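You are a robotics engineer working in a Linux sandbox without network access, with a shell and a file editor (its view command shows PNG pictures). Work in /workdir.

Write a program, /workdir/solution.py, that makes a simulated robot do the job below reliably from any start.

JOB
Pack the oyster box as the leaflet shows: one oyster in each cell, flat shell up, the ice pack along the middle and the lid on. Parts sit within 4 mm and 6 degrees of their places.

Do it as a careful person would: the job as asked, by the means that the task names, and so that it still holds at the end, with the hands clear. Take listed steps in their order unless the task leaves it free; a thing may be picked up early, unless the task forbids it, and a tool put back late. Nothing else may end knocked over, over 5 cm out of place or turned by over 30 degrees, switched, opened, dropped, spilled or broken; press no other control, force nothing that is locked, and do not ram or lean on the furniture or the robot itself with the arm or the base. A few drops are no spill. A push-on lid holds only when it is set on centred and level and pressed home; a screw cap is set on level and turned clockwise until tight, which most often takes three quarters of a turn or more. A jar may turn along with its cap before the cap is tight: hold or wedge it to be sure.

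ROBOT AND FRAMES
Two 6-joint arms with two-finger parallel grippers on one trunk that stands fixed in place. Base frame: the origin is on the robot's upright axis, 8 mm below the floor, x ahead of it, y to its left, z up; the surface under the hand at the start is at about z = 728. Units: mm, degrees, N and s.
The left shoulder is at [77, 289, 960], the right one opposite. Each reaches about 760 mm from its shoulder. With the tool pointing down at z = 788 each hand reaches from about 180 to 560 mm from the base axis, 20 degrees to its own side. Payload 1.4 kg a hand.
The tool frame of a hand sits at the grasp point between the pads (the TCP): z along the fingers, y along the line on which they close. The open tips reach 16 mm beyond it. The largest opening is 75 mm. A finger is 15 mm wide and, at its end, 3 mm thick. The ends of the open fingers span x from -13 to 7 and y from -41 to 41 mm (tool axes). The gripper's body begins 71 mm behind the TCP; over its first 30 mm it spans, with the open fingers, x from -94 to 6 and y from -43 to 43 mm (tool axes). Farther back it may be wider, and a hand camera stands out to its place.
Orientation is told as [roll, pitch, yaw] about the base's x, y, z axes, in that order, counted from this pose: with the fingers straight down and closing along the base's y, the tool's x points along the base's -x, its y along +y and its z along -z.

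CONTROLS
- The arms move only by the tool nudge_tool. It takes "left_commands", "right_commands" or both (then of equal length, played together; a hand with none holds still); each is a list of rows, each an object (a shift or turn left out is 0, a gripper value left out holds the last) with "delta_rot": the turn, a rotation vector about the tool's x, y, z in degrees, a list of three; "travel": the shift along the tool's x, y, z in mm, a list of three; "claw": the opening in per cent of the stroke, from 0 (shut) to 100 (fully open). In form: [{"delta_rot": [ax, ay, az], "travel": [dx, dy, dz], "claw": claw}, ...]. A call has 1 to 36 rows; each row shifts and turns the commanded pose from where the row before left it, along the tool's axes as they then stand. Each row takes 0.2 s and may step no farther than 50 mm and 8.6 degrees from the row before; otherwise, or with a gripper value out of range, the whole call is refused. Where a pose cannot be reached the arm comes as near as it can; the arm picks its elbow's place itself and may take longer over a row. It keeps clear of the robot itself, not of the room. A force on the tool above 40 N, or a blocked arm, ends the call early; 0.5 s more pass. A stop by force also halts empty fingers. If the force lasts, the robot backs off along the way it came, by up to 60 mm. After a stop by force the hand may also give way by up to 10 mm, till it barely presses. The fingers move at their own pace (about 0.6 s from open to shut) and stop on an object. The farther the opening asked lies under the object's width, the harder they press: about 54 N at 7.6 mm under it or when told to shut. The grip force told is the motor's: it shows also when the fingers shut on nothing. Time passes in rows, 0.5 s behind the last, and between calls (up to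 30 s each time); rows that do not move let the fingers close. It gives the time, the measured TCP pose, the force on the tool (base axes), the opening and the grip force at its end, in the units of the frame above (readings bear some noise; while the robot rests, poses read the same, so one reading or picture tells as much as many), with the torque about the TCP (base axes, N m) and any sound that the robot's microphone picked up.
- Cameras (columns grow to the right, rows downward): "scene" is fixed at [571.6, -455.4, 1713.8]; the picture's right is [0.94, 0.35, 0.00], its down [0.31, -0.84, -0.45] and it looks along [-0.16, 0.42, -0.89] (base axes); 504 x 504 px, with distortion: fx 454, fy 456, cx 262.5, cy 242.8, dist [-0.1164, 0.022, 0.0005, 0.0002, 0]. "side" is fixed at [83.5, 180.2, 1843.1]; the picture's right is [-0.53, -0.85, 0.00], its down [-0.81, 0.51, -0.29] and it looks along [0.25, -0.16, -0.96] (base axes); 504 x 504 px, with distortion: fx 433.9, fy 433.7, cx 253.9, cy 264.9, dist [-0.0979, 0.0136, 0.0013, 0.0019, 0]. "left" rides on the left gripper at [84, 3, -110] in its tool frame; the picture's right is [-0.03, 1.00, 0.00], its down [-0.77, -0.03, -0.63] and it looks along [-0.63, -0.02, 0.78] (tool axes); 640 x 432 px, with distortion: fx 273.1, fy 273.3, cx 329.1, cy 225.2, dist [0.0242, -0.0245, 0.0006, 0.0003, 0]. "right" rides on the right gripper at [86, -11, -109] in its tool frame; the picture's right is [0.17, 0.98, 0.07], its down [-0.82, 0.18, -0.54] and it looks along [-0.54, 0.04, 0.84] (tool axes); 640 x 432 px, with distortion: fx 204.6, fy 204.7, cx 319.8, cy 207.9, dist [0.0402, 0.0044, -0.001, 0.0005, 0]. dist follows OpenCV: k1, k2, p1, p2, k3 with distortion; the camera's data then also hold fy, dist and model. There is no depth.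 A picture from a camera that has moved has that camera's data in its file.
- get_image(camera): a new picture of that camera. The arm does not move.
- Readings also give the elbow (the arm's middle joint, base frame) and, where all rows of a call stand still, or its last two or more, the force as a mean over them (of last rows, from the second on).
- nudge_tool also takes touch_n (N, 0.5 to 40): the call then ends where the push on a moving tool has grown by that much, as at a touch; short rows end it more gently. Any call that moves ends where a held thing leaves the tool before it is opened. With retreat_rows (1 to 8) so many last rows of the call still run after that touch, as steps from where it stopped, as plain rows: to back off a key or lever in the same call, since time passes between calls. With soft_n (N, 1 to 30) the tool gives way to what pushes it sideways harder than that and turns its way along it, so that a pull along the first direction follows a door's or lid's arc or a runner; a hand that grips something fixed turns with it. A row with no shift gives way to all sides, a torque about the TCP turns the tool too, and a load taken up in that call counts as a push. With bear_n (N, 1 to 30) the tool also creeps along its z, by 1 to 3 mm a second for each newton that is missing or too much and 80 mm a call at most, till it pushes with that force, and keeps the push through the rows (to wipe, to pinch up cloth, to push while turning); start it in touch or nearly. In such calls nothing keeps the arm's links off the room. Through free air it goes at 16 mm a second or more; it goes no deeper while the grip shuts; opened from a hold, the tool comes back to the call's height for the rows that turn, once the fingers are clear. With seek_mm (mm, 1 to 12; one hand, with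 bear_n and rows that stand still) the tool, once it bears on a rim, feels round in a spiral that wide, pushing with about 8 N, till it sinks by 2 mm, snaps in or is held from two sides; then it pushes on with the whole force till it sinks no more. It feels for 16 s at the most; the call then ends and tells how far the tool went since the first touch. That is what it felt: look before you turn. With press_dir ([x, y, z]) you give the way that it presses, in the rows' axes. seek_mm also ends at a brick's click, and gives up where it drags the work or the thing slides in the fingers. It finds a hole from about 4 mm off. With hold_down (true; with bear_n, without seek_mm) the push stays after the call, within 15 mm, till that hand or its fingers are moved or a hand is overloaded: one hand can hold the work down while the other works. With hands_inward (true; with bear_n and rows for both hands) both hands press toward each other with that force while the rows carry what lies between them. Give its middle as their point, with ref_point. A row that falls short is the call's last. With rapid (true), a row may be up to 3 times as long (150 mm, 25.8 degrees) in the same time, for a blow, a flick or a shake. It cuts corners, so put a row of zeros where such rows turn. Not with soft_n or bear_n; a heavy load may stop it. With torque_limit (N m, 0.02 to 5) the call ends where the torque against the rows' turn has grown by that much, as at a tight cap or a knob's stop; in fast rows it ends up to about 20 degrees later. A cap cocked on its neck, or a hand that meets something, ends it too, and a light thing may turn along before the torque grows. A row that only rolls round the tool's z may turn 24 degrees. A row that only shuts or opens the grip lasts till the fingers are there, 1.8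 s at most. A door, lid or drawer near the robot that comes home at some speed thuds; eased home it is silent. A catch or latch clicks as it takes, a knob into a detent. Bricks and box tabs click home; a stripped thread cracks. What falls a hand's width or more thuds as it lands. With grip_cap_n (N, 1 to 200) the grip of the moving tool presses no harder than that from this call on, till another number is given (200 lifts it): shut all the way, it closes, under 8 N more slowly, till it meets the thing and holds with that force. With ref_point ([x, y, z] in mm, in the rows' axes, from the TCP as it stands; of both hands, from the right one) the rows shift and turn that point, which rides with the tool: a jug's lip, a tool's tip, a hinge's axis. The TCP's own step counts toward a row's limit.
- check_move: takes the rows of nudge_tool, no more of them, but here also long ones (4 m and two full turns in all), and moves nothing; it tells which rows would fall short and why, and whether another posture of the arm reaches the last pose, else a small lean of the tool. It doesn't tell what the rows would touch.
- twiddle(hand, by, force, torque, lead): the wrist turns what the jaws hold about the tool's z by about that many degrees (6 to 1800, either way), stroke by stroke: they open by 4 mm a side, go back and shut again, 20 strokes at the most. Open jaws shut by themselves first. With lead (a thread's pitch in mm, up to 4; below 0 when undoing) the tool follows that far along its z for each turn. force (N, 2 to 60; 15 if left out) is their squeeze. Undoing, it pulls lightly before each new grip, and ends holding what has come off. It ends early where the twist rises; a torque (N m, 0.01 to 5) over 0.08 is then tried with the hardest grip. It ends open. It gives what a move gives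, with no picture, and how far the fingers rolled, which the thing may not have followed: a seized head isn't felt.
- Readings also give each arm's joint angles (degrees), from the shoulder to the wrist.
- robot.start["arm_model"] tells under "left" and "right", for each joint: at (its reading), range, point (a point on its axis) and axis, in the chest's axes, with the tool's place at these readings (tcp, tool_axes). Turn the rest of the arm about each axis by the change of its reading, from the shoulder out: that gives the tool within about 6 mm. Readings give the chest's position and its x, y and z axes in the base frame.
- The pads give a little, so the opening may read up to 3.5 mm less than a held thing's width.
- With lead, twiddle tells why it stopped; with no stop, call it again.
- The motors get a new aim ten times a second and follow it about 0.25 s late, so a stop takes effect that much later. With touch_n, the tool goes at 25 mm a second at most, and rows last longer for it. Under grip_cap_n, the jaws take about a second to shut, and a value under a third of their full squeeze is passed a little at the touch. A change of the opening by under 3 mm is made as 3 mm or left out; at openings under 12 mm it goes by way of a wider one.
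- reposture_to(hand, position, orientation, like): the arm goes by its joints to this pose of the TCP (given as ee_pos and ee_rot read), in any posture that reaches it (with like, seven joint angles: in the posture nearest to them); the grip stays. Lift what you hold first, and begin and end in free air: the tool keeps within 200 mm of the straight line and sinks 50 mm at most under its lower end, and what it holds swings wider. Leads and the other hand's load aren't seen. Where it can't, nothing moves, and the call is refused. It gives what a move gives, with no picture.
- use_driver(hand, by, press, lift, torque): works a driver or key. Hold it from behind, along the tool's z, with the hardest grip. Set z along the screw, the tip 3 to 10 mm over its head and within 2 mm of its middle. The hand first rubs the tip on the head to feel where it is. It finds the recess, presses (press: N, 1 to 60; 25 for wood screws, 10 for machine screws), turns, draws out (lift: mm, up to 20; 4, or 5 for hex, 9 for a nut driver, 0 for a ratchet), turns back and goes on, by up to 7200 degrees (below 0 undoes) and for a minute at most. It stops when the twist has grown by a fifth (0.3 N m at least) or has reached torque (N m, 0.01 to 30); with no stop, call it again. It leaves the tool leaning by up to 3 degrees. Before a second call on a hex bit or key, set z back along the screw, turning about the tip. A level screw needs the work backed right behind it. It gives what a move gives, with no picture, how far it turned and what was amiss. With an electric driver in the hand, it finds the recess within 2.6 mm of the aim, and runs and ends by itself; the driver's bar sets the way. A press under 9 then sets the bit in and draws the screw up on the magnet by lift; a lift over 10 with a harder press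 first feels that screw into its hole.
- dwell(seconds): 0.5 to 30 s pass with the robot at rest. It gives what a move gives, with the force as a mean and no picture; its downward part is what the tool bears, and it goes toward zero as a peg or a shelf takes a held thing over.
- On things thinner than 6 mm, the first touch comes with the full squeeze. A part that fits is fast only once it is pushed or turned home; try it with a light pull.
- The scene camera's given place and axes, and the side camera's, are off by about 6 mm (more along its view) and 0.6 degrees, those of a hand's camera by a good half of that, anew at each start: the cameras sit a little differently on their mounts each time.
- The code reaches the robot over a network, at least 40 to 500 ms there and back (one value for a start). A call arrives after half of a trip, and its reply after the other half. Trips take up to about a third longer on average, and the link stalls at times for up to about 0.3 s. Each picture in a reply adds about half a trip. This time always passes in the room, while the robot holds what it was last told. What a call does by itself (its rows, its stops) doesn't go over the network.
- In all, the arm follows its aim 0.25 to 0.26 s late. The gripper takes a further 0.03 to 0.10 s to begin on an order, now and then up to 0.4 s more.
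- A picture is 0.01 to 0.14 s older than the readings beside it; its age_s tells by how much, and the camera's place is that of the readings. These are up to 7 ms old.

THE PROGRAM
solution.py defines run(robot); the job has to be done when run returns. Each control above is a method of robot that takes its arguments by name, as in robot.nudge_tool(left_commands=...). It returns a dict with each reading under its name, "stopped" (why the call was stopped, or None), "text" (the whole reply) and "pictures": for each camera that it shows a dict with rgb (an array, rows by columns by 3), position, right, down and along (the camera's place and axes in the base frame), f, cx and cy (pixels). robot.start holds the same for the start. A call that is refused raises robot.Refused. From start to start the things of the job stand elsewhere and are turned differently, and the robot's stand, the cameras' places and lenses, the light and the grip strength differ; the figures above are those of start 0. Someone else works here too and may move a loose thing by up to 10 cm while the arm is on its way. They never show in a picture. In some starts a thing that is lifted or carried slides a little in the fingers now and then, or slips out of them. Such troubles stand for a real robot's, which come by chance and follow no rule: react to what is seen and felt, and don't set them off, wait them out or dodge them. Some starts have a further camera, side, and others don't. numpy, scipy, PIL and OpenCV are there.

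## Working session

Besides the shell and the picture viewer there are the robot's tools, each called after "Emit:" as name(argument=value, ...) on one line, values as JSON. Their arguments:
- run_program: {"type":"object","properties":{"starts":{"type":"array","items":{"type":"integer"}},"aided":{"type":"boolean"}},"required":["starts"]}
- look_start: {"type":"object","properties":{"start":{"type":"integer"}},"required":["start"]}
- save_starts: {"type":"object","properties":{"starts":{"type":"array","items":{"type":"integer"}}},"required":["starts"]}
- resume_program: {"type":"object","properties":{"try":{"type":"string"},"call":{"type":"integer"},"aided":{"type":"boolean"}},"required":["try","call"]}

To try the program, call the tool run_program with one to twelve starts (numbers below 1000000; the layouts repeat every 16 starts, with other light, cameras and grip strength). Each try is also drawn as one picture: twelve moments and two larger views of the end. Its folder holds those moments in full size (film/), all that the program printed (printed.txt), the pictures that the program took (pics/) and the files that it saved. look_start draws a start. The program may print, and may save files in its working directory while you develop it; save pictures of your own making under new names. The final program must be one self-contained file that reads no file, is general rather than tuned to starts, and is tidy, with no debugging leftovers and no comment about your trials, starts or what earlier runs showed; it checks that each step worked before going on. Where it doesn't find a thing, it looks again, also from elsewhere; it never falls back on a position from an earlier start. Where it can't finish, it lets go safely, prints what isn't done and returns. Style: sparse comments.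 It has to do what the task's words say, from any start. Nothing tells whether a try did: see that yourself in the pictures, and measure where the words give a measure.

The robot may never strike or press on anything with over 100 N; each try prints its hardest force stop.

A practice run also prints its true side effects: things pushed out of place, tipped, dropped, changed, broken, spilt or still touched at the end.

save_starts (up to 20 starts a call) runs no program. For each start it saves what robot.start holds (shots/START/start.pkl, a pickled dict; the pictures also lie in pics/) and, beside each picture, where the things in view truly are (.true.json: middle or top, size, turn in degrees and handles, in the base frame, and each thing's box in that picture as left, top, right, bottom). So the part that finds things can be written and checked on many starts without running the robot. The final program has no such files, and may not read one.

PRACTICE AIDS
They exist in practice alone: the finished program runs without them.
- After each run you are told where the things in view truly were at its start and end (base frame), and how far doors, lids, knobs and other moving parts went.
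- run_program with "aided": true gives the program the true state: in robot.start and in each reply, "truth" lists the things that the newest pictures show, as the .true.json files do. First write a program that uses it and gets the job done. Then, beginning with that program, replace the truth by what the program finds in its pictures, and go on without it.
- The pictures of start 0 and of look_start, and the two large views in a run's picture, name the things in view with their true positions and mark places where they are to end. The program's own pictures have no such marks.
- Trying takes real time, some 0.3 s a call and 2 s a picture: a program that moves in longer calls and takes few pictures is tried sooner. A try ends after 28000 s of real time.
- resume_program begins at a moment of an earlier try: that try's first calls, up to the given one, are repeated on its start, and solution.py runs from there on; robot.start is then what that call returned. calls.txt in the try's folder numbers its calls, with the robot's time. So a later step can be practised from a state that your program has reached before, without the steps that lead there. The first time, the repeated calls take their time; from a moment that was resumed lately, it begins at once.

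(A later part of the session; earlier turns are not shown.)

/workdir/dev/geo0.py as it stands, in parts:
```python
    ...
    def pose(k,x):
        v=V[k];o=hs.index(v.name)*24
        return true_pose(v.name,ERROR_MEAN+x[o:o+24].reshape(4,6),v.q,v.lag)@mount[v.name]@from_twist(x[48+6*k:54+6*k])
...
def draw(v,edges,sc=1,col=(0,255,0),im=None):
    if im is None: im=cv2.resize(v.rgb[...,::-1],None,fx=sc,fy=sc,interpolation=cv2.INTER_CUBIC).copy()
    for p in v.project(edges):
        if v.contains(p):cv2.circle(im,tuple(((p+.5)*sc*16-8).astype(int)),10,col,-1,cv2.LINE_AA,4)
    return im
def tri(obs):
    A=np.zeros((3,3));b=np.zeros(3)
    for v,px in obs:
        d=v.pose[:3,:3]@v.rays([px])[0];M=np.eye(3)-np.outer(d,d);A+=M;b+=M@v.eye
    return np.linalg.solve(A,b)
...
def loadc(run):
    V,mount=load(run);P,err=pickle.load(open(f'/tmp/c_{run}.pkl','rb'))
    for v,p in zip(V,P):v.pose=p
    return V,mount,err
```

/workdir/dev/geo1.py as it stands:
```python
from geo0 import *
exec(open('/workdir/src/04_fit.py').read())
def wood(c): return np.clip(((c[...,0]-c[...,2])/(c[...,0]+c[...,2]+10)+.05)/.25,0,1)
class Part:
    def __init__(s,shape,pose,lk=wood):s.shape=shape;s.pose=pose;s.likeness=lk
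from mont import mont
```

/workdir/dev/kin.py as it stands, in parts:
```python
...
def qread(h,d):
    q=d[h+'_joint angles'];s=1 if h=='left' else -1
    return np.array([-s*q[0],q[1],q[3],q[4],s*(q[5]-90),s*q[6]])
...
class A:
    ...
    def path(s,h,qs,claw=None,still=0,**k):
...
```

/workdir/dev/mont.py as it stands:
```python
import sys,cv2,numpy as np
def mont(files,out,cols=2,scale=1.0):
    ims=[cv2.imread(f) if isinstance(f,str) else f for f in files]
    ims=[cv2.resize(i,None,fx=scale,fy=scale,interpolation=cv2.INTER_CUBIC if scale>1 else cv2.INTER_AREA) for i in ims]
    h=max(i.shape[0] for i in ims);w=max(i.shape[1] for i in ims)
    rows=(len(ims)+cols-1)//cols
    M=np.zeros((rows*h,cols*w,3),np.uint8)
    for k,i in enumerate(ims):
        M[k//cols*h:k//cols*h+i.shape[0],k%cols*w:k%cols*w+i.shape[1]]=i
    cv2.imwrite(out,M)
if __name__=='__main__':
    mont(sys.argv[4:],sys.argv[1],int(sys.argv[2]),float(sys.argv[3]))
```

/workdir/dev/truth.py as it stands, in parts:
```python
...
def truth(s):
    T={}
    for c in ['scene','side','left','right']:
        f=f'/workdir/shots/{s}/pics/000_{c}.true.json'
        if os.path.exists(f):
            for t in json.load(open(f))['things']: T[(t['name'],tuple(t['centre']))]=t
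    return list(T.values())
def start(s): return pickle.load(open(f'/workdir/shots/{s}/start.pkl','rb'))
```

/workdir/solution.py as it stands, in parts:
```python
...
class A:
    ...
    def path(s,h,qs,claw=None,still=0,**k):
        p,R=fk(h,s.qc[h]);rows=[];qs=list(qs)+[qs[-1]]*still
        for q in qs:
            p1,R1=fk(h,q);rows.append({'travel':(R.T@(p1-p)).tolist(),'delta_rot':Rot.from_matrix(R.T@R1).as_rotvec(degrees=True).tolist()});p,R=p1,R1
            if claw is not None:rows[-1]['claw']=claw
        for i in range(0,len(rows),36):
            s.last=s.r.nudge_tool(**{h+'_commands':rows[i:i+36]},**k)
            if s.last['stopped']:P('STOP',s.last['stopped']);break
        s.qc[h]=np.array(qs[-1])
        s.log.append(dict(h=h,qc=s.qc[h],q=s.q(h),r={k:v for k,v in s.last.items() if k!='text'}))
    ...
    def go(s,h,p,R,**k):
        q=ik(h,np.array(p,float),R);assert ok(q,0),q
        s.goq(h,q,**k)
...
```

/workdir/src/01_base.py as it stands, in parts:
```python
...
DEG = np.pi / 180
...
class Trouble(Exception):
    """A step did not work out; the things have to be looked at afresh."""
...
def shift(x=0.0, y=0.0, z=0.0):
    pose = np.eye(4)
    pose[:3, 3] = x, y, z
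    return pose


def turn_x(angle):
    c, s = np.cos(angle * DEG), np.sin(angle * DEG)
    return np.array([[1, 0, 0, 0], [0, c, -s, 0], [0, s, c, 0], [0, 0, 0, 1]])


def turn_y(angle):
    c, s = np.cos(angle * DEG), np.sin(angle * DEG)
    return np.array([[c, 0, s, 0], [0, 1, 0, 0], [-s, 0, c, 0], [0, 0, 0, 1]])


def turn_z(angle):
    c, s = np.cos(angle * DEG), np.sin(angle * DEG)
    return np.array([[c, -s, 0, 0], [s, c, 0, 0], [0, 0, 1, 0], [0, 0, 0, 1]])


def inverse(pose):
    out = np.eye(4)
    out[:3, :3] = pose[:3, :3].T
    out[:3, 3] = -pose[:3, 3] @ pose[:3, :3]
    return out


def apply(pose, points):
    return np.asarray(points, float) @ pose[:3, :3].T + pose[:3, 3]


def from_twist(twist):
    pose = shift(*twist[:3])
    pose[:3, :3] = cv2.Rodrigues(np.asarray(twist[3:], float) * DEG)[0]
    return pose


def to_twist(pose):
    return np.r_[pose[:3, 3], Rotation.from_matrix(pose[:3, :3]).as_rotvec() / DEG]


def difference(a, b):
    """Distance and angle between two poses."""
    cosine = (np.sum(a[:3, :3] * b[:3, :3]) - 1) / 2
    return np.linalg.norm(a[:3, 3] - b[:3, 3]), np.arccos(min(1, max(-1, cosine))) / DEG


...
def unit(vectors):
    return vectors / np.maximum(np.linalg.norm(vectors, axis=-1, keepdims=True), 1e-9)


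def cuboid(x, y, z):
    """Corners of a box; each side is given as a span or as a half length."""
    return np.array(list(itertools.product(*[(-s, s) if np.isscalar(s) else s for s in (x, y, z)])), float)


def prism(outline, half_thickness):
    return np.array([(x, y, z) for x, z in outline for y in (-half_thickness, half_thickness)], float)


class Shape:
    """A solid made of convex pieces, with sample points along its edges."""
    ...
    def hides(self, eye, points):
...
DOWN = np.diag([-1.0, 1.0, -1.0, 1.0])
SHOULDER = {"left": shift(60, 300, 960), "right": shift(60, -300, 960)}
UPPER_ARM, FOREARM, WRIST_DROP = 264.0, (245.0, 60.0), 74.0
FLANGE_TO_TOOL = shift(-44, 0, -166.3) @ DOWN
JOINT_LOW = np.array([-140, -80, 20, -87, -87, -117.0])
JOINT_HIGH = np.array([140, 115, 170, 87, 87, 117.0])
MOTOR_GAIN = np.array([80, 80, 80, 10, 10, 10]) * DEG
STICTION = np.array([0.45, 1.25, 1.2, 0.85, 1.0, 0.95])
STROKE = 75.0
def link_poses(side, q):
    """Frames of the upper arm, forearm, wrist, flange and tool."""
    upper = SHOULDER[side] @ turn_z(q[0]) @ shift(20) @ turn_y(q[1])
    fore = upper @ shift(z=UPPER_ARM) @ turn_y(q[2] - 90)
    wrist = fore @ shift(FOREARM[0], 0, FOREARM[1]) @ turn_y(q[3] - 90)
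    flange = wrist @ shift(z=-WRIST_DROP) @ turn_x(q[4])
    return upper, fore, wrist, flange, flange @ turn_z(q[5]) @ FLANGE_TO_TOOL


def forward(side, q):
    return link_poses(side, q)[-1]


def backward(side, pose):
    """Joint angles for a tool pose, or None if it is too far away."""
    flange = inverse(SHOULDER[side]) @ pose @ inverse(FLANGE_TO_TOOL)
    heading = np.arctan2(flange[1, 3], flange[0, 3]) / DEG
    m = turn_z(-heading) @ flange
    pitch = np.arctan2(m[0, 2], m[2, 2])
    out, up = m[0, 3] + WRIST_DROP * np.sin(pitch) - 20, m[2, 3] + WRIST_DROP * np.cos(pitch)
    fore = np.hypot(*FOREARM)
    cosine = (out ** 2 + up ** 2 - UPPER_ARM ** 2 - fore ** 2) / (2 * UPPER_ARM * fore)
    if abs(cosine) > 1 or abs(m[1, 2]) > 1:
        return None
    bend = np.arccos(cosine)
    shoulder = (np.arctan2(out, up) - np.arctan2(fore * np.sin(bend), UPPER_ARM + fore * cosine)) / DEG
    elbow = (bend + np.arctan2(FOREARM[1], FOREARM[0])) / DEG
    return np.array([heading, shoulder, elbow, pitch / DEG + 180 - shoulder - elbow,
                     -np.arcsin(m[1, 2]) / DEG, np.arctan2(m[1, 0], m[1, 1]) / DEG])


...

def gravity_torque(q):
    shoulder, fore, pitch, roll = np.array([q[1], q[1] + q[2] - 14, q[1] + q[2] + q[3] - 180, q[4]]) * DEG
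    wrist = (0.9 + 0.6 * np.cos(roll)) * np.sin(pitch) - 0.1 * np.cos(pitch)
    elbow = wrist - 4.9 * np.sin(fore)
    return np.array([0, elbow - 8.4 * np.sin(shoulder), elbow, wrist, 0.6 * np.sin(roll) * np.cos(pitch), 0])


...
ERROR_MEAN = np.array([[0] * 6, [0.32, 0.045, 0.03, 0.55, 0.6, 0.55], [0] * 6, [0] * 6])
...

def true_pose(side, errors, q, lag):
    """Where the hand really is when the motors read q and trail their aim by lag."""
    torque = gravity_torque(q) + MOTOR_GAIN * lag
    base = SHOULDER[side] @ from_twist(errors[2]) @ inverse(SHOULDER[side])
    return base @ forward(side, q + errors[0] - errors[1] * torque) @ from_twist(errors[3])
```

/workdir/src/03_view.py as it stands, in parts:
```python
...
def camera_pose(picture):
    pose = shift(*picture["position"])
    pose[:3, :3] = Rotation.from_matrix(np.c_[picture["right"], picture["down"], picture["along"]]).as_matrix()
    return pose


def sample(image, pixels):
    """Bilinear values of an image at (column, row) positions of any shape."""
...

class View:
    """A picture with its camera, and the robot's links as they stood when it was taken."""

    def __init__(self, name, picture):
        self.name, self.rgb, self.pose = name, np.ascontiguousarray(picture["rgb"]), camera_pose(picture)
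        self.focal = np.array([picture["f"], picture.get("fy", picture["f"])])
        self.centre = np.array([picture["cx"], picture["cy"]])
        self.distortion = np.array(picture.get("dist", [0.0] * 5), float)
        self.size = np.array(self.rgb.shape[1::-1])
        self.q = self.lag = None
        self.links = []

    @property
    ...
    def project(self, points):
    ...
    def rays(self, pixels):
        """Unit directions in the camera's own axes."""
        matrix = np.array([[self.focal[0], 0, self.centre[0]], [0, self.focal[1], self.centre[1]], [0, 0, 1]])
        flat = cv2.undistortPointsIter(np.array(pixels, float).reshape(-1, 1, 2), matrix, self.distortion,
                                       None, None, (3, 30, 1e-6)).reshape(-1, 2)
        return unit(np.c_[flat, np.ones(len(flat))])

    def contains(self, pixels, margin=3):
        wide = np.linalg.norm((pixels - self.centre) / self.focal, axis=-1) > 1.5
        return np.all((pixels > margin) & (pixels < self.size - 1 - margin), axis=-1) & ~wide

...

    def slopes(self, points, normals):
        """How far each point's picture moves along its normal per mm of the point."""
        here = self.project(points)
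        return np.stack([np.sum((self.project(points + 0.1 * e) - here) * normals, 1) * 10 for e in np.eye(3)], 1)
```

View /workdir/v/a.png

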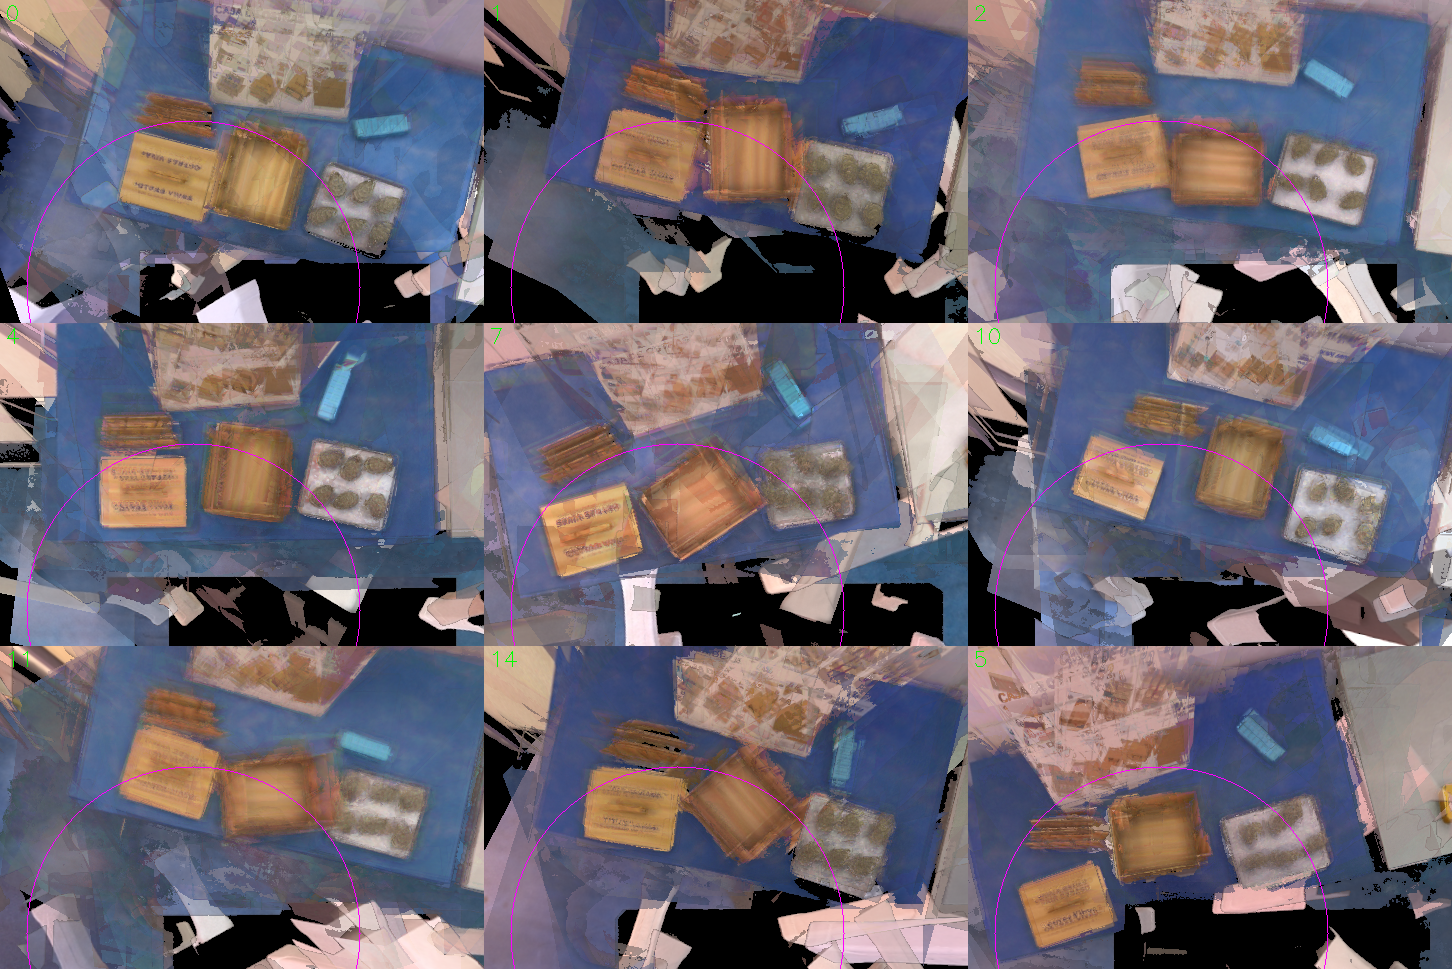

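```bash
cd /workdir/dev; export OMP_NUM_THREADS=1 OPENBLAS_NUM_THREADS=1; cat > /tmp/c.py <<'E'
import sys;sys.path.insert(0,'/workdir/dev')
from geo1 import *
R={}
for s in list(range(32)):
    T=truth(s);z=min(t['foot_top_z'][0] for t in T);d=start(s)
    for c in('scene','side'):
        if c not in d['pictures']:continue
        v=View(c,d['pictures'][c]);r={}
        def col(t,pts):return sample(v.rgb,v.project(apply(shift(*t['centre'])@turn_z(t['yaw']),pts))).astype(float)
        g=np.random.default_rng(0).uniform(-1,1,(300,3))
        for t in T:
            n=t['name']
            if n=='ice pack':
                r['pack']=np.median(col(t,g*[40,8,0]+[0,0,9]),0);x=col(t,g*[200,200,0]);x=x[x[:,2]>1.3*x[:,0]]
                if len(x)>30:r['table']=np.median(x,0)
            if n=='box lid':r['lid']=np.median(col(t,g*[100,90,0]),0)
            if n=='oyster box':r['box']=np.median(col(t,g*[80,60,0]),0)
            if n=='cupped oyster':r['oyster']=np.median(col(t,g*[10,20,0]+[0,0,9]),0)
            if n=='ice pan':x=col(t,g*[110,100,0]);r['ice']=np.median(x[x[:,2]>np.median(x[:,2])],0)
        if 'table' in r:
            for k in r:
                if r[k].max()>60:R.setdefault(k,[]).append(np.r_[r[k],r['table']])
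for k,a in R.items():
    a=np.log(np.array(a)+8);print(k,len(a))
    for n,f in(('r-b',a[:,0]-a[:,2]),('g-b',a[:,1]-a[:,2]),('g',a[:,1]),('rel r-b',a[:,0]-a[:,2]-a[:,3]+a[:,5]),('rel g-b',a[:,1]-a[:,2]-a[:,4]+a[:,5]),('rel g',a[:,1]-a[:,4])):print('   ',n,np.percentile(f,[3,10,25,50,75,90,97]))
E
python3 /tmp/c.py
```

```text
box 64
    r-b [0.46 0.52 0.57 0.64 0.74 0.78 0.85]
    g-b [0.2  0.25 0.3  0.35 0.39 0.48 0.51]
    g [4.57 4.7  4.82 4.91 5.03 5.12 5.17]
    rel r-b [1.07 1.11 1.2  1.29 1.38 1.48 1.56]
    rel g-b [0.54 0.59 0.67 0.76 0.82 0.92 1.05]
    rel g [0.16 0.2  0.29 0.37 0.49 0.58 0.69]
oyster 59
    r-b [-0.    0.17  0.23  0.3   0.37  0.41  0.43]
    g-b [-0.01  0.07  0.11  0.17  0.21  0.25  0.27]
    g [4.38 4.57 4.63 4.73 4.81 4.89 5.02]
    rel r-b [0.65 0.8  0.85 0.95 1.02 1.06 1.1 ]
    rel g-b [0.33 0.44 0.5  0.59 0.64 0.72 0.78]
    rel g [-0.12 -0.02  0.08  0.2   0.3   0.45  0.5 ]
pack 60
    r-b [-0.77 -0.75 -0.69 -0.62 -0.53 -0.37  0.31]
    g-b [-0.32 -0.29 -0.23 -0.18 -0.12 -0.04  0.09]
    g [4.14 4.79 4.95 5.08 5.24 5.32 5.34]
    rel r-b [-0.16 -0.11 -0.04  0.05  0.14  0.37  0.85]
    rel g-b [0.05 0.13 0.19 0.22 0.28 0.38 0.5 ]
    rel g [-0.5   0.21  0.5   0.57  0.66  0.78  0.84]
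table 64
    r-b [-0.86 -0.81 -0.71 -0.63 -0.57 -0.49 -0.47]
    g-b [-0.58 -0.54 -0.47 -0.39 -0.35 -0.3  -0.24]
    g [4.23 4.28 4.38 4.53 4.66 4.79 4.81]
    rel r-b [0. 0. 0. 0. 0. 0. 0.]
    rel g-b [0. 0. 0. 0. 0. 0. 0.]
    rel g [0. 0. 0. 0. 0. 0. 0.]
lid 63
    r-b [0.32 0.46 0.54 0.67 0.77 0.85 0.91]
    g-b [0.12 0.19 0.26 0.36 0.45 0.49 0.56]
    g [4.43 4.73 4.85 4.98 5.07 5.15 5.17]
    rel r-b [0.97 1.1  1.17 1.3  1.41 1.54 1.69]
    rel g-b [0.45 0.56 0.65 0.78 0.86 0.97 1.05]
    rel g [-0.09  0.17  0.34  0.42  0.55  0.66  0.69]
ice 64
    r-b [-0.05 -0.03  0.02  0.07  0.12  0.17  0.22]
    g-b [-0.1  -0.07 -0.04  0.    0.03  0.06  0.11]
    g [4.78 4.86 4.98 5.13 5.27 5.32 5.38]
    rel r-b [0.55 0.6  0.64 0.71 0.78 0.84 0.93]
    rel g-b [0.25 0.31 0.34 0.39 0.47 0.54 0.56]
    rel g [0.25 0.36 0.47 0.62 0.72 0.81 0.85]
```

```bash
cd /workdir; export OMP_NUM_THREADS=1 OPENBLAS_NUM_THREADS=1; cat > src/02_models.py <<'E'


# ---------------------------------------------------------------- shapes of the robot and of the things

def mirrored(pieces, *axes):
    for axis in axes:
        pieces = pieces + [piece * np.where(np.arange(3) == axis, -1, 1) for piece in pieces]
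    return pieces


def rod(a, b, radius):
    along = unit(np.subtract(b, a))
    first = unit(np.cross(along, np.eye(3)[np.abs(along).argmin()]))
    angles = (np.arange(8)[:, None] + 0.5) * np.pi / 4
    ring = 1.05 * radius * (np.cos(angles) * first + np.sin(angles) * np.cross(along, first))
    return np.vstack([ring + a, ring + b])


def finger_pieces(gap):
    sections = [[(5, 0, 14.8), (5, 2.8, 14.8), (-6.7, 0, 13.4), (-6.7, 2.8, 13.4)]]
    for z, back, inner, outer in ((-11, -24.6, 0, 6.7), (-47, -57.3, 2.2, 21.7), (-61, -67.3, 2.2, 25.8)):
        sections.append([(x, y, z) for x in (5.5, back) for y in (inner, outer)])
    return mirrored([np.array(a + b) + (0, gap / 2, 0) for a, b in zip(sections, sections[1:])], 1)


@lru_cache(None)
def hand_shape(gap, camera):
    return Shape(finger_pieces(gap) + [
        prism([(6, -61), (6, -74), (-95, -74), (-95, -57), (-60, -46)], max(43, gap / 2 + 26)),
        cuboid((-94, 6), 43, (-101, -74)), rod((-44, 0, -101), (-44, 0, -195), 31),
        rod((-44, 0, -122), np.add(camera, (10, 0, -12)), 8), cuboid(17, 15, 17) + camera + (8, 0, -11)], 6)


UPPER_ARM_SHAPE = Shape([rod((0, 0, 0), (0, 0, 264), 34), rod((0, -45, 264), (0, 45, 264), 36)], 12)
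FOREARM_SHAPE = Shape([rod((0, 0, 0), (70, 0, 60), 38), rod((50, 0, 60), (275, 0, 60), 34)], 12)
WRIST_SHAPE = Shape([rod((0, -36, 0), (0, 36, 0), 31), rod((0, 0, 0), (65, 0, -50), 30),
                     rod((30, 0, -74), (92, 0, -74), 31)], 12)
CROSSBAR_SHAPE = Shape([cuboid((-100, 130), 450, (865, 920))], 20)

FLOOR, RIM, DIVIDER_TOP, LID_PLUG = 6.0, 69.0, 46.0, 4.0
CELLS = [(x, y) for x in (-83, 0, 83) for y in (-52, 52)]


def box_pieces():
    wall = [(0, 0), (0, RIM), (-3.5, RIM), (-6, RIM - 2.5), (-6, 0)]
    rib = [(2.5, FLOOR), (8.5, FLOOR), (8.5, 41), (5.2, 41), (2.5, 37)]
    return ([cuboid(129, 108, (0, FLOOR))]
            + mirrored([prism(wall, 108) + (129, 0, 0)], 0)
            + mirrored([prism(wall, 129)[:, [1, 0, 2]] + (0, 108, 0)], 1)
            + mirrored([prism(rib, 3.5)[:, [1, 0, 2]] + (119.5, 0, 0)], 0, 1)
            + mirrored([piece + (41, 98.5, 0) for piece in mirrored([prism(rib, 3.5)], 0)], 0, 1))


def oyster_pieces():
    angles = np.arange(16) * np.pi / 8
    outline = np.c_[41 * np.cos(angles), 25 * np.sin(angles) * (1 - 0.22 * np.cos(angles))]
    return [np.vstack([np.c_[outline * size, np.full(16, z)] for z, size in ((0, 0.4), (8, 0.8), (19, 1), (26, 0.6))])]


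PIECES = {
    "box": box_pieces(),
    "long divider": [cuboid(122, 2, (0, 20)), cuboid(38.5, 2, (0, 40))] + mirrored([cuboid((43.5, 122), 2, (0, 40))], 0),
    "short divider": [cuboid(101, 2, (20, 40))] + mirrored([cuboid((2.5, 101), 2, (0, 40))], 0),
    "block": [cuboid(100, 47, (0, 8.3))] + mirrored([cuboid((67, 83), y, (8.3, 21)) for y in ((3, 32.6), (38.6, 47))], 0, 1),
    "oyster": oyster_pieces(),
    "ice pack": [np.vstack([cuboid(82.5, 24.5, (2.5, 15.5)), cuboid(80, 27, (2.5, 15.5)), cuboid(80, 24.5, (0, 18))])],
    "lid": [cuboid(122, 101, (0, LID_PLUG)), cuboid(129, 108, (LID_PLUG, 8)), cuboid(50, 7.5, (8, 30))],
    "leaflet": [prism([(-110, 0), (110, 0), (54, 248)], 210)[:, [1, 0, 2]]],
}
E
cat > /tmp/m.py <<'E'
import sys;sys.path.insert(0,'/workdir/dev')
from geo1 import *
exec(open('/workdir/src/02_models.py').read())
V,mount,err=loadc('006_start6')
ims=[]
def links(h,q,mt,e=None):
    L=link_poses(h,q);C=np.eye(4)
    if e is not None:L=link_poses(h,backward(h,true_pose(h,e,q,0)))
    return np.vstack([apply(T,S.points) for T,S in zip([L[0],L[1],L[2],L[4]],[UPPER_ARM_SHAPE,FOREARM_SHAPE,WRIST_SHAPE,hand_shape(75,tuple(mt[:3,3]))])])
for i in(51,52):
    v=V[i];im=draw(v,links('left',v.e['q']['left'],mount['left'],err['left']),2);ims.append(draw(v,CROSSBAR_SHAPE.points,2,(0,0,255),im)[100:700,480:])
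for s in(3,5):
    d=start(s);v=View('scene',d['pictures']['scene']);im=None
    for h in SHOULDER:im=draw(v,links(h,qread(h,d),mount[h]),1.5,im=im)
    ims.append(draw(v,CROSSBAR_SHAPE.points,1.5,(0,0,255),im)[80:680])
mont(ims,'/workdir/v/a.png',2,.9)
E
python3 /tmp/m.py
```

```text
(no output)
```

View /workdir/v/a.png

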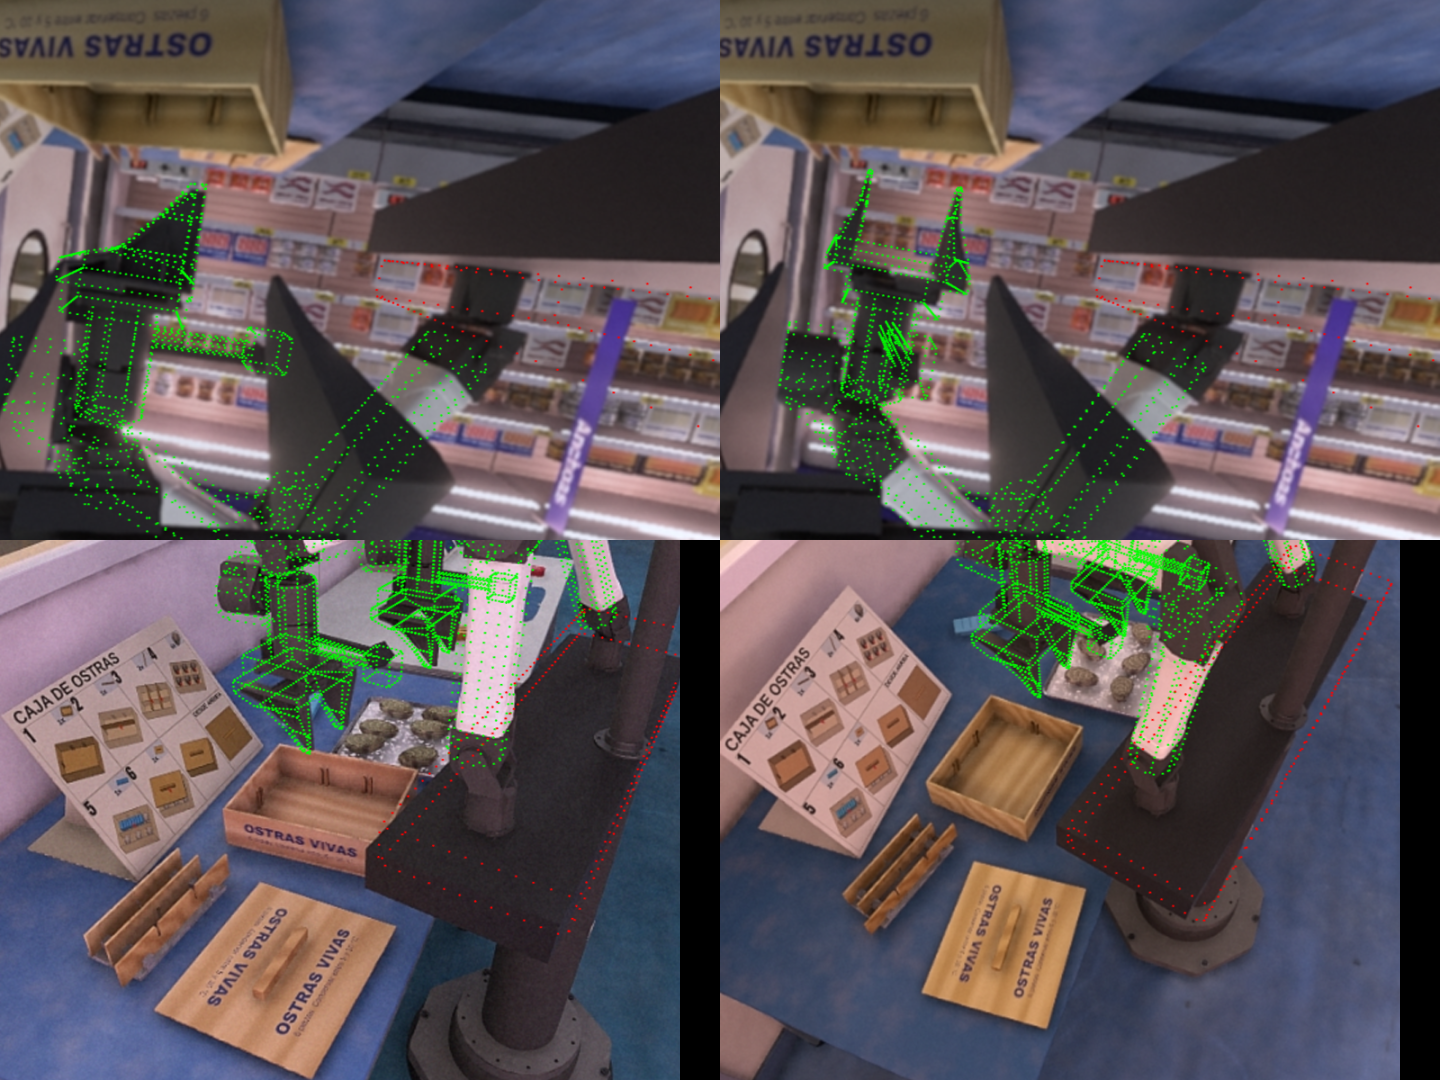

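```bash
cd /workdir; export OMP_NUM_THREADS=1 OPENBLAS_NUM_THREADS=1; cat > /tmp/m.py <<'E'
import sys;sys.path.insert(0,'/workdir/dev')
from geo1 import *
a,b=[View('scene',start(s)['pictures']['scene']) for s in(3,5)]
f=lambda x,y:((x%720)/1.35,((y-540)/.9+80)/1.5)
for p,q in(((366,847),(1057,828)),((366,888),(1058,862)),((556,922),(1186,892)),((620,742),(1285,713)),((136,878),(861,857)),((263,745),(950,700)),((161,617),(845,586)),((28,850),(758,829))):print(tri([(a,f(*p)),(b,f(*q))]))
E
python3 /tmp/m.py | head -4
python3 - <<'E'
import sys;sys.path.insert(0,'/workdir/dev')
from geo1 import *
f=lambda x,y:((x%720)/1.35,((y-540)/.9+80)/1.5)
for s,P in((3,((136,878,0),(263,745,0),(161,617,1),(28,850,0))),(5,((861,857,0),(950,700,0),(845,586,1),(758,829,0)))):
    v=View('scene',start(s)['pictures']['scene']);t=[t for t in truth(s) if t['name']=='leaflet'][0];print(t)
    T=shift(*t['centre'][:2],t['foot_top_z'][0])@turn_z(t['yaw'])
    for x,y,k in P:
        d=v.pose[:3,:3]@v.rays([f(x,y)])[0];print(apply(inverse(T),v.eye+d*(t['foot_top_z'][k]-v.eye[2])/d[2]))
E
```

```text
[156.75 435.36 867.21]
[132.28 472.02 839.65]
[-68.14 403.78 835.95]
[-49.18  -0.59 867.49]
{'name': 'leaflet', 'centre': [643.0, 342.0, 836.0], 'size': [420.0, 219.0, 248.0], 'yaw': -79.0, 'tilt': 0, 'foot_top_z': [712.0, 960.0], 'box': [355, 239, 649, 437]}
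[-199.39 -102.69    0.  ]
[ 225.55 -108.64    0.  ]
[201.53  72.1  248.  ]
[-209.31  104.23    0.  ]
{'name': 'leaflet', 'centre': [623.0, 453.0, 853.0], 'size': [420.0, 219.0, 248.0], 'yaw': -73.0, 'tilt': 0, 'foot_top_z': [728.0, 977.0], 'box': [409, 248, 650, 427]}
[-198.77 -105.96    0.  ]
[ 206.2 -105.2    0. ]
[211.15  75.78 249.  ]
[-205.31  111.16    0.  ]
```

```bash
cd /workdir; export OMP_NUM_THREADS=1 OPENBLAS_NUM_THREADS=1; grep -rhi -E "short|STOP" runs/*/out.txt runs/*/printed.txt runs/*/calls.txt | cut -c1-300 | sort | uniq -c | sort -rn | head -8; head -5 runs/006_start6/calls.txt | cut -c1-200; python3 - <<'E'
import sys;sys.path.insert(0,'/workdir/dev')
from geo1 import *
V,mount,err=loadc('006_start6')
a,b=[View('scene',start(s)['pictures']['scene']) for s in(3,5)]
f=lambda x,y:((x%720)/1.35,((y-540)/.9+80)/1.5)
for p,q,r in(((366,847),(1057,828),(445,189.4)),((366,888),(1058,862),(448.3,165.6))):print(tri([(a,f(*p)),(b,f(*q)),(V[51],r)]))
d=start(3);print([k for k in d]);print({k:(v if k!='rgb' else 0) for k,v in d['pictures']['left'].items()})
E
```

```text
      1 {'stopped': None, 'text': 'left hand would fall short: row 1 (row 1: joint 4 at its end (1 is at the shoulder); short by 392.0 mm and 0.0 degrees; no clear posture reaches the last pose from here)', 'left hand would fall short': 'row 1 (row 1: joint 4 at its end (1 is at the shoulder); short by 392.
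      1 taken dict_keys(['stopped', 'text', 'taken', 'truth', 'pictures'])
      1 chest axes: [[1.0, 0.0, 0.0], [0.0, 1.0, 0.0], [0.0, 0.0, 1.0]] dict_keys(['stopped', 'text', 'time_s', 'left_ee_pos', 'left_ee_rot', 'left_contact_force', 'left_mean force', 'left_ft_torque', 'left_finger_gap', 'left_gripper_force', 'left_joint angles', 'left_elbow', 'right_ee_pos', 'right_ee_rot',
      1 [{'name': 'oyster box', 'centre': [437.0, 142.0, 743.0], 'size': [238.0, 200.0, 64.0], 'yaw': -173.0, 'tilt': 0, 'foot_top_z': [712.0, 775.0]}, {'name': 'long divider', 'centre': [542.0, 415.0, 737.0], 'size': [226.0, 4.0, 37.0], 'yaw': -102.0, 'tilt': 0, 'foot_top_z': [719.0, 756.0]}, {'name': 'sho
1 2.4 s nudge_tool
2 4.7 s nudge_tool
3 4.8 s get_image
4 5.0 s get_image
5 8.6 s nudge_tool
[159.16 428.01 857.1 ]
[152.18 442.18 793.66]
['stopped', 'text', 'time_s', 'left_ee_pos', 'left_ee_rot', 'left_contact_force', 'left_ft_torque', 'left_finger_gap', 'left_gripper_force', 'left_joint angles', 'left_elbow', 'right_ee_pos', 'right_ee_rot', 'right_contact_force', 'right_ft_torque', 'right_finger_gap', 'right_gripper_force', 'right_joint angles', 'right_elbow', 'chest position', 'chest axes', 'pictures', 'arm_model']
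{'position': array([ 197.8,  348. , 1047.4]), 'right': array([0.18, 0.98, 0.03]), 'down': array([ 0.73, -0.16,  0.67]), 'along': array([ 0.66, -0.1 , -0.74]), 'f': 194.5, 'cx': 321.7, 'cy': 217.2, 'fy': 194.7, 'dist': array([ 0.05, -0.01, -0.  ,  0.  ,  0.  ]), 'model': 'radial', 'age_s': 0.094, 'rgb': 0}
```

```bash
cd /workdir; python3 - <<'E'
import re
s=open('src/01_base.py').read()
i=s.index('def true_pose')
s=s[:i]+'''def true_links(side, errors, q, lag):
    """Where the links really are when the motors read q and trail their aim by lag."""
    torque = gravity_torque(q) + MOTOR_GAIN * lag
    base = SHOULDER[side] @ from_twist(errors[2]) @ inverse(SHOULDER[side])
    *links, tool = base @ link_poses(side, q + errors[0] - errors[1] * torque)
    return links + [tool @ from_twist(errors[3])]
'''
s=s.replace('''    """Frames of the upper arm, forearm, wrist, flange and tool."""''','''    """Frames of the upper arm, forearm, wrist and tool."""''')
s=s.replace('''    flange = wrist @ shift(z=-WRIST_DROP) @ turn_x(q[4])
    return upper, fore, wrist, flange, flange @ turn_z(q[5]) @ FLANGE_TO_TOOL''','''    return np.array([upper, fore, wrist, wrist @ shift(z=-WRIST_DROP) @ turn_x(q[4]) @ turn_z(q[5]) @ FLANGE_TO_TOOL])''')
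i=s.index('def backward');j=s.index('def gravity_torque')
s=s[:i]+'''def backward(side, poses):
    """Joint angles for one tool pose or an array of them; NaN where it is too far away."""
    flange = inverse(SHOULDER[side]) @ poses @ inverse(FLANGE_TO_TOOL)
    x, y, z = np.moveaxis(flange[..., :3, :], (-2, -1), (0, 1))
    heading = np.arctan2(y[3], x[3])
    x, y = np.cos(heading) * x + np.sin(heading) * y, np.cos(heading) * y - np.sin(heading) * x
    pitch = np.arctan2(x[2], z[2])
    out, up = x[3] + WRIST_DROP * np.sin(pitch) - 20, z[3] + WRIST_DROP * np.cos(pitch)
    fore = np.hypot(*FOREARM)
    cosine = (out ** 2 + up ** 2 - UPPER_ARM ** 2 - fore ** 2) / (2 * UPPER_ARM * fore)
    bend = np.arccos(np.where(np.abs(cosine) <= 1, cosine, np.nan))
    shoulder = np.arctan2(out, up) - np.arctan2(fore * np.sin(bend), UPPER_ARM + fore * cosine)
    elbow = bend + np.arctan2(FOREARM[1], FOREARM[0])
    return np.stack([heading, shoulder, elbow, pitch + np.pi - shoulder - elbow,
                     -np.arcsin(np.clip(y[2], -1, 1)), np.arctan2(y[0], y[1])], -1) / DEG


def joint_room(q):
    """Degrees to the nearest joint limit; negative where the arm cannot go."""
    return np.nan_to_num(np.minimum(q - JOINT_LOW, JOINT_HIGH - q).min(-1), nan=-99)


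'''+s[j:]
s=s.replace("JOINT_LOW = np.array([-140, -80, 20, -87, -87, -117.0])\nJOINT_HIGH = np.array([140, 115, 170, 87, 87, 117.0])","JOINT_LOW = np.array([-135, -75, 28, -85, -84, -114.0])\nJOINT_HIGH = np.array([135, 112, 165, 85, 84, 114.0])")
open('src/01_base.py','w').write(s)
s=open('src/02_models.py').read()
i=s.index('@lru_cache(None)\ndef hand_shape');j=s.index('UPPER_ARM_SHAPE')
s=s[:i]+'''@lru_cache(None)
def hand_shape(gap):
    return Shape(finger_pieces(gap) + [
        prism([(6, -61), (6, -74), (-95, -74), (-95, -57), (-60, -46)], max(43, gap / 2 + 26)),
        cuboid((-94, 6), 43, (-101, -74)), rod((-44, 0, -101), (-44, 0, -195), 31)], 6)


def camera_shape(lens):
    return Shape([rod((-44, 0, -122), lens + (10, 0, -12), 9), cuboid(17, 16, 17) + lens + (8, 0, -11)], 8)


'''+s[j:]
s=s.replace("CROSSBAR_SHAPE = Shape([cuboid((-100, 130), 450, (865, 920))], 20)","TRUNK_SHAPE = Shape([cuboid((-130, 160), 440, (790, 868)), rod((-50, 0, 868), (-50, 0, 1800), 40)]\n                    + mirrored([rod((60, 300, 868), (60, 300, 990), 50)], 1), 25)")
open('src/02_models.py','w').write(s)
s=open('src/03_view.py').read()
s=s.replace('''    """A picture with its camera, and the robot's links as they stood when it was taken."""

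    def __init__(self, name, picture):
        self.name, self.rgb, self.pose = name, np.ascontiguousarray(picture["rgb"]), camera_pose(picture)''','''    """A picture with its camera."""

    def __init__(self, picture):
        self.rgb, self.pose = np.ascontiguousarray(picture["rgb"]), camera_pose(picture)''')
s=s.replace('''        self.q = self.lag = None
        self.links = []
''','''        self.free = np.ones(self.size[::-1] // 4 + 1, bool)
        self.arm = self.q = self.lag = None
''')
i=s.index('    def contains');j=s.index('    def slopes')
s=s[:i]+'''    def mask(self, solids, margin=1):
        """Leaves out the pixels that these solids cover."""
        grid = np.indices(self.free.shape).reshape(2, -1).T[:, ::-1] * 4 + 1.5
        far = apply(self.pose, 3000 * self.rays(grid))
        covered = hidden(self.eye, far, solids).reshape(self.free.shape).astype(np.uint8)
        self.free = cv2.dilate(covered, np.ones((2 * margin + 1,) * 2)) == 0

    def contains(self, pixels):
        inside = np.all((pixels > 3) & (pixels < self.size - 4), axis=-1)
        inside &= np.sum(((pixels - self.centre) / self.focal) ** 2, -1) < 2.25
        cells = (pixels * inside[..., None] // 4).astype(int)
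        return inside & self.free[cells[..., 1], cells[..., 0]]

    def sees(self, points, solids):
        seen = self.contains(self.project(points))
        seen[seen] = ~hidden(self.eye, points[seen], solids)
        return seen

'''+s[j:]
s=s.replace('''class View:''','''def hidden(eye, points, solids):
    result = np.zeros(len(points), bool)
    for solid in solids:
        back = inverse(solid.pose)
        result[~result] = solid.shape.hides(apply(back, eye), apply(back, points[~result]))
    return result


class View:''')
open('src/03_view.py','w').write(s)
E
mkdir -p dev/old; cp src/*.py dev/old/ ; cat >> src/02_models.py <<'E'


@lru_cache(None)
def thing_shape(kind, scale):
    return Shape([piece * scale for piece in PIECES[kind]], 8 if kind == "leaflet" else 4)


class Solid:
    def __init__(self, shape, pose):
        self.shape, self.pose = shape, pose

    @property
    def middle(self):
        return apply(self.pose, self.shape.middle)

    def clearance(self, other, enough=30.0):
        """Roughly the distance between two solids; negative where they overlap."""
        least = enough
        if np.linalg.norm(self.middle - other.middle) < self.shape.radius + other.shape.radius + enough:
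            for a, b in ((self, other), (other, self)):
                points = apply(inverse(b.pose) @ a.pose, a.shape.surface)
                points = points[np.all((points > b.shape.low - enough) & (points < b.shape.high + enough), 1)]
                if len(points):
                    least = min(least, b.shape.distance(points).min())
        return least


class Part(Solid):
    """A thing on the table. Its origin is the middle of its underside, and x runs along its length."""

    def __init__(self, kind, scale, pose=None):
        super().__init__(thing_shape(kind, 1.0 if kind == "leaflet" else round(scale, 3)), pose)
        self.kind, self.scale = kind, scale
E
cat > src/07_arm.py <<'E'


# ---------------------------------------------------------------- moving an arm

class Arm:
    """One arm: its readings, the aim that its motors were last given, and its calibration."""

    def __init__(self, robot, side):
        self.robot, self.side = robot, side
        self.errors, self.bias, self.brightness = ERROR_MEAN.astype(float), np.array([0, -0.35, 0, 0, 0, 0]), 1.0
        self.q = self.reply = self.load = self.held = None
        self.read(robot.start)
        self.aim = self.q
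        self.lens = View(robot.start["pictures"][side])
        self.stated_mount = self.mount = inverse(forward(side, self.q)) @ self.lens.pose
        self.camera_shape = camera_shape(self.mount[:3, 3])

    def read(self, reply):
        self.reply = reply
        roll, pitch, yaw = self.reading("ee_rot")
        q = backward(self.side, shift(*self.reading("ee_pos")) @ turn_z(yaw) @ turn_y(pitch) @ turn_x(roll) @ DOWN)
        sign = 1 if self.side == "left" else -1
        joints = (np.delete(self.reading("joint angles"), 2) - [0, 0, 0, 0, 90, 0]) * [-sign, 1, 1, 1, sign, sign]
        self.q = q if np.all(np.abs(q - joints) < 1) else joints

    def reading(self, name):
        return self.reply[f"{self.side}_{name}"]

    @property
    def gap(self):
        return self.reading("finger_gap")

    @property
    def lag(self):
        return np.clip(self.aim - self.q, -3 * STICTION, 3 * STICTION)

    @property
    def pose(self):
        return self.pose_at(self.q, self.lag)

    def pose_at(self, q, lag=None):
        return true_links(self.side, self.errors, q, self.bias if lag is None else lag)[-1]

    def solve(self, pose):
        """The motor readings at which the hand truly has this pose."""
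        stated = pose
        for _ in range(5):
            q = backward(self.side, stated)
            if np.isnan(q).any():
                break
            stated = stated @ inverse(self.pose_at(q)) @ pose
        return q

    def solids(self, q=None, gap=None):
        """Upper arm, forearm, wrist, hand and camera."""
        links = true_links(self.side, self.errors, *((self.q, self.lag) if q is None else (q, self.bias)))
        hand = hand_shape(int(np.clip(round(self.gap if gap is None else gap), 0, STROKE)))
        shapes = UPPER_ARM_SHAPE, FOREARM_SHAPE, WRIST_SHAPE, hand, self.camera_shape
        return [Solid(shape, pose) for shape, pose in zip(shapes, links + links[-1:])]

    def resync(self):
        """Makes the aim known again by setting it to where the arm stands."""
        self.aim = self.q
        self.read(self.robot.reposture_to(hand=self.side, position=list(self.reading("ee_pos")),
                                          orientation=list(self.reading("ee_rot"))))

    def send(self, path, gap=None, **options):
        for first in range(0, len(path), 36):
            piece = path[first:first + 36]
            poses = [forward(self.side, q) for q in [self.aim] + piece]
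            twists = [to_twist(inverse(a) @ b).tolist() for a, b in zip(poses, poses[1:])]
            rows = [{"travel": twist[:3], "delta_rot": twist[3:]} for twist in twists]
            if gap is not None:
                rows[0]["claw"] = float(np.clip(100 * gap / STROKE, 0, 100))
            self.read(self.robot.nudge_tool(**{f"{self.side}_commands": rows}, **options))
            self.aim = piece[-1]
            if self.reply["stopped"] or "short" in self.reply["text"]:
                reason = self.reply["stopped"] or "it fell short"
                self.resync()
                raise Trouble(f"the {self.side} arm was stopped: {reason}")

    def travel(self, waypoints, step=40.0, still=0, gap=None):
        """Moves through these joint angles, easing in and out."""
        path, here = [], self.aim
        for goal in waypoints:
            count = 2
            while True:
                share = np.arange(count + 1) / count
                leg = [here + (goal - here) * s for s in share - 0.08 * np.sin(2 * np.pi * share)]
                poses = [forward(self.side, q) for q in leg]
                if np.all(np.max([difference(a, b) for a, b in zip(poses, poses[1:])], 0) < (step, 8.3)):
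                    break
                count += 1 + count // 8
            path, here = path + leg[1:], goal
        self.send(path + [here] * still, gap)

    def shiver(self, path, amplitudes):
        """Follows a path with a slight tremor, which keeps the joints from sticking."""
        tremor = STICTION * [1, 1, -1, 1, 1, 1]
        rows = [q + self.bias + (-1) ** k * a * tremor for k, (q, a) in enumerate(zip(path, amplitudes))]
        self.send(rows + [path[-1] + self.bias] * 2)

    def settle(self, q, tolerance=0.8, amplitude=2.0, rounds=4):
        """Brings the arm, in free air, accurately to these readings."""
        for _ in range(rounds):
            self.shiver([q] * 8, np.linspace(amplitude, 0.6, 8))
            distance, angle = difference(self.pose, self.pose_at(q))
            if distance < tolerance and angle < 0.5 * tolerance:
                break
            self.bias = np.clip(self.bias + 0.7 * (q - self.q), -STICTION, STICTION)

    def picture(self):
        view = View(self.robot.get_image(camera=self.side)["pictures"][self.side])
        q = backward(self.side, view.pose @ inverse(self.stated_mount))
        if np.all(np.abs(q - self.q) < 3):
            self.q = q
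        view.arm, view.q, view.lag, view.pose = self, self.q, self.lag, self.pose @ self.mount
        view.rgb = cv2.convertScaleAbs(view.rgb, alpha=self.brightness)
        return view
E
cat > dev/hooks.py <<'E'


# ---- dev hooks
import pickle as _pickle, time as _time
np.set_printoptions(precision=2, suppress=True, linewidth=200)
_out = open('out.txt', 'w')
def P(*a): print(*a, file=_out, flush=True)
class Spy:
    def __init__(s, robot):
        s.r = robot; s.start = robot.start; s.Refused = robot.Refused; s.n = 0; s.f = open('texts.txt', 'w'); s.truth = robot.start.get('truth'); s.t = 0
    def __getstate__(s): return {}
    def __getattr__(s, name):
        if name.startswith('__'): raise AttributeError(name)
        def call(**k):
            t = _time.time(); r = getattr(s.r, name)(**k); s.n += 1; s.t = r.get('time_s', s.t)
            if r.get('truth'): s.truth = r['truth']
            print(s.n, name, {a: len(b) if 'commands' in a else b for a, b in k.items()}, 'real %.1f' % (_time.time() - t), r['text'].replace('\n', ' | '), file=s.f, flush=True)
            return r
        return call
E
cat > dev/build.py <<'E'
import sys,glob
s=''.join(open(f).read() for f in sorted(glob.glob('/workdir/src/*.py')))
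for f in sys.argv[1:]:s+='\n'+open(f'/workdir/dev/{f}.py').read()
compile(s,'solution.py','exec');open('/workdir/solution.py','w').write(s)
E
cat > dev/x_survey.py <<'E'
SURVEY=[(300,150,980,0,0,0),(420,130,930,0,-20,-10),(380,160,900,0,0,-100),(400,420,880,-15,0,-90),(380,520,960,-15,-10,-40),(330,520,900,0,-10,20),(300,500,930,0,0,120),(400,350,900,15,0,100),(450,380,900,0,-25,0),(320,350,900,0,8,0),(430,250,870,20,-5,-30),(350,120,900,10,0,65)]
def run(robot):
    robot=Spy(robot);arms=[Arm(robot,h) for h in SHOULDER];V=[]
    for a in arms:a.resync()
    park=lambda a:np.array([25 if a.side=='left' else -25,10,90,70,0,0.])
    arms[1].travel([park(arms[1])])
    for a in arms:
        for x,y,z,r,p,w in SURVEY:
            if a.side=='right':y,r,w=80-.8*y-60,-r,-w
            q=backward(a.side,shift(x,y,z)@turn_z(w)@turn_y(p)@turn_x(r)@DOWN)
            P(a.side,q,joint_room(q))
            if np.isnan(q).any():continue
            a.travel([np.clip(q,JOINT_LOW,JOINT_HIGH)],still=4);V.append(a.picture())
        a.travel([park(a)])
    for a in arms:a.robot=None;a.reply={k:v for k,v in a.reply.items() if k!='pictures'}
    _pickle.dump(([dict(v.__dict__,arm=v.arm.side) for v in V],robot.start),open('survey.pkl','wb'))
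    for a in arms:a.robot=robot
    a=arms[0];rng=np.random.default_rng(int(abs(robot.start['left_ee_pos'][0])*10))
    for k in range(4):
        T=shift(rng.uniform(330,440),rng.uniform(100,450),910)@turn_z(rng.uniform(-60,60))@turn_y(-10)@DOWN
        q=a.solve(T);a.travel([q]);n=robot.n;a.settle(q);P('settle',robot.n-n,to_twist(inverse(T)@a.pose),a.bias)
        amp=[0,1,1.4,1.8][k]
        for j in range(4):
            path=[a.solve(shift(z=-15*j-2.5*i-2.5)@T) for i in range(6)]
            a.shiver(path+path[-1:]*3,[amp]*6+[.85*amp,.65*amp,.45*amp]);P('glide',amp,j,to_twist(inverse(shift(z=-15*j-15)@T)@a.pose))
    try:
        a.travel([np.array([0,40,50,30,0,0.]),np.array([0,40,50,30,0,150.])])
    except Trouble as e:P(e)
E
python3 dev/build.py hooks x_survey
```

```text
(no output)
```

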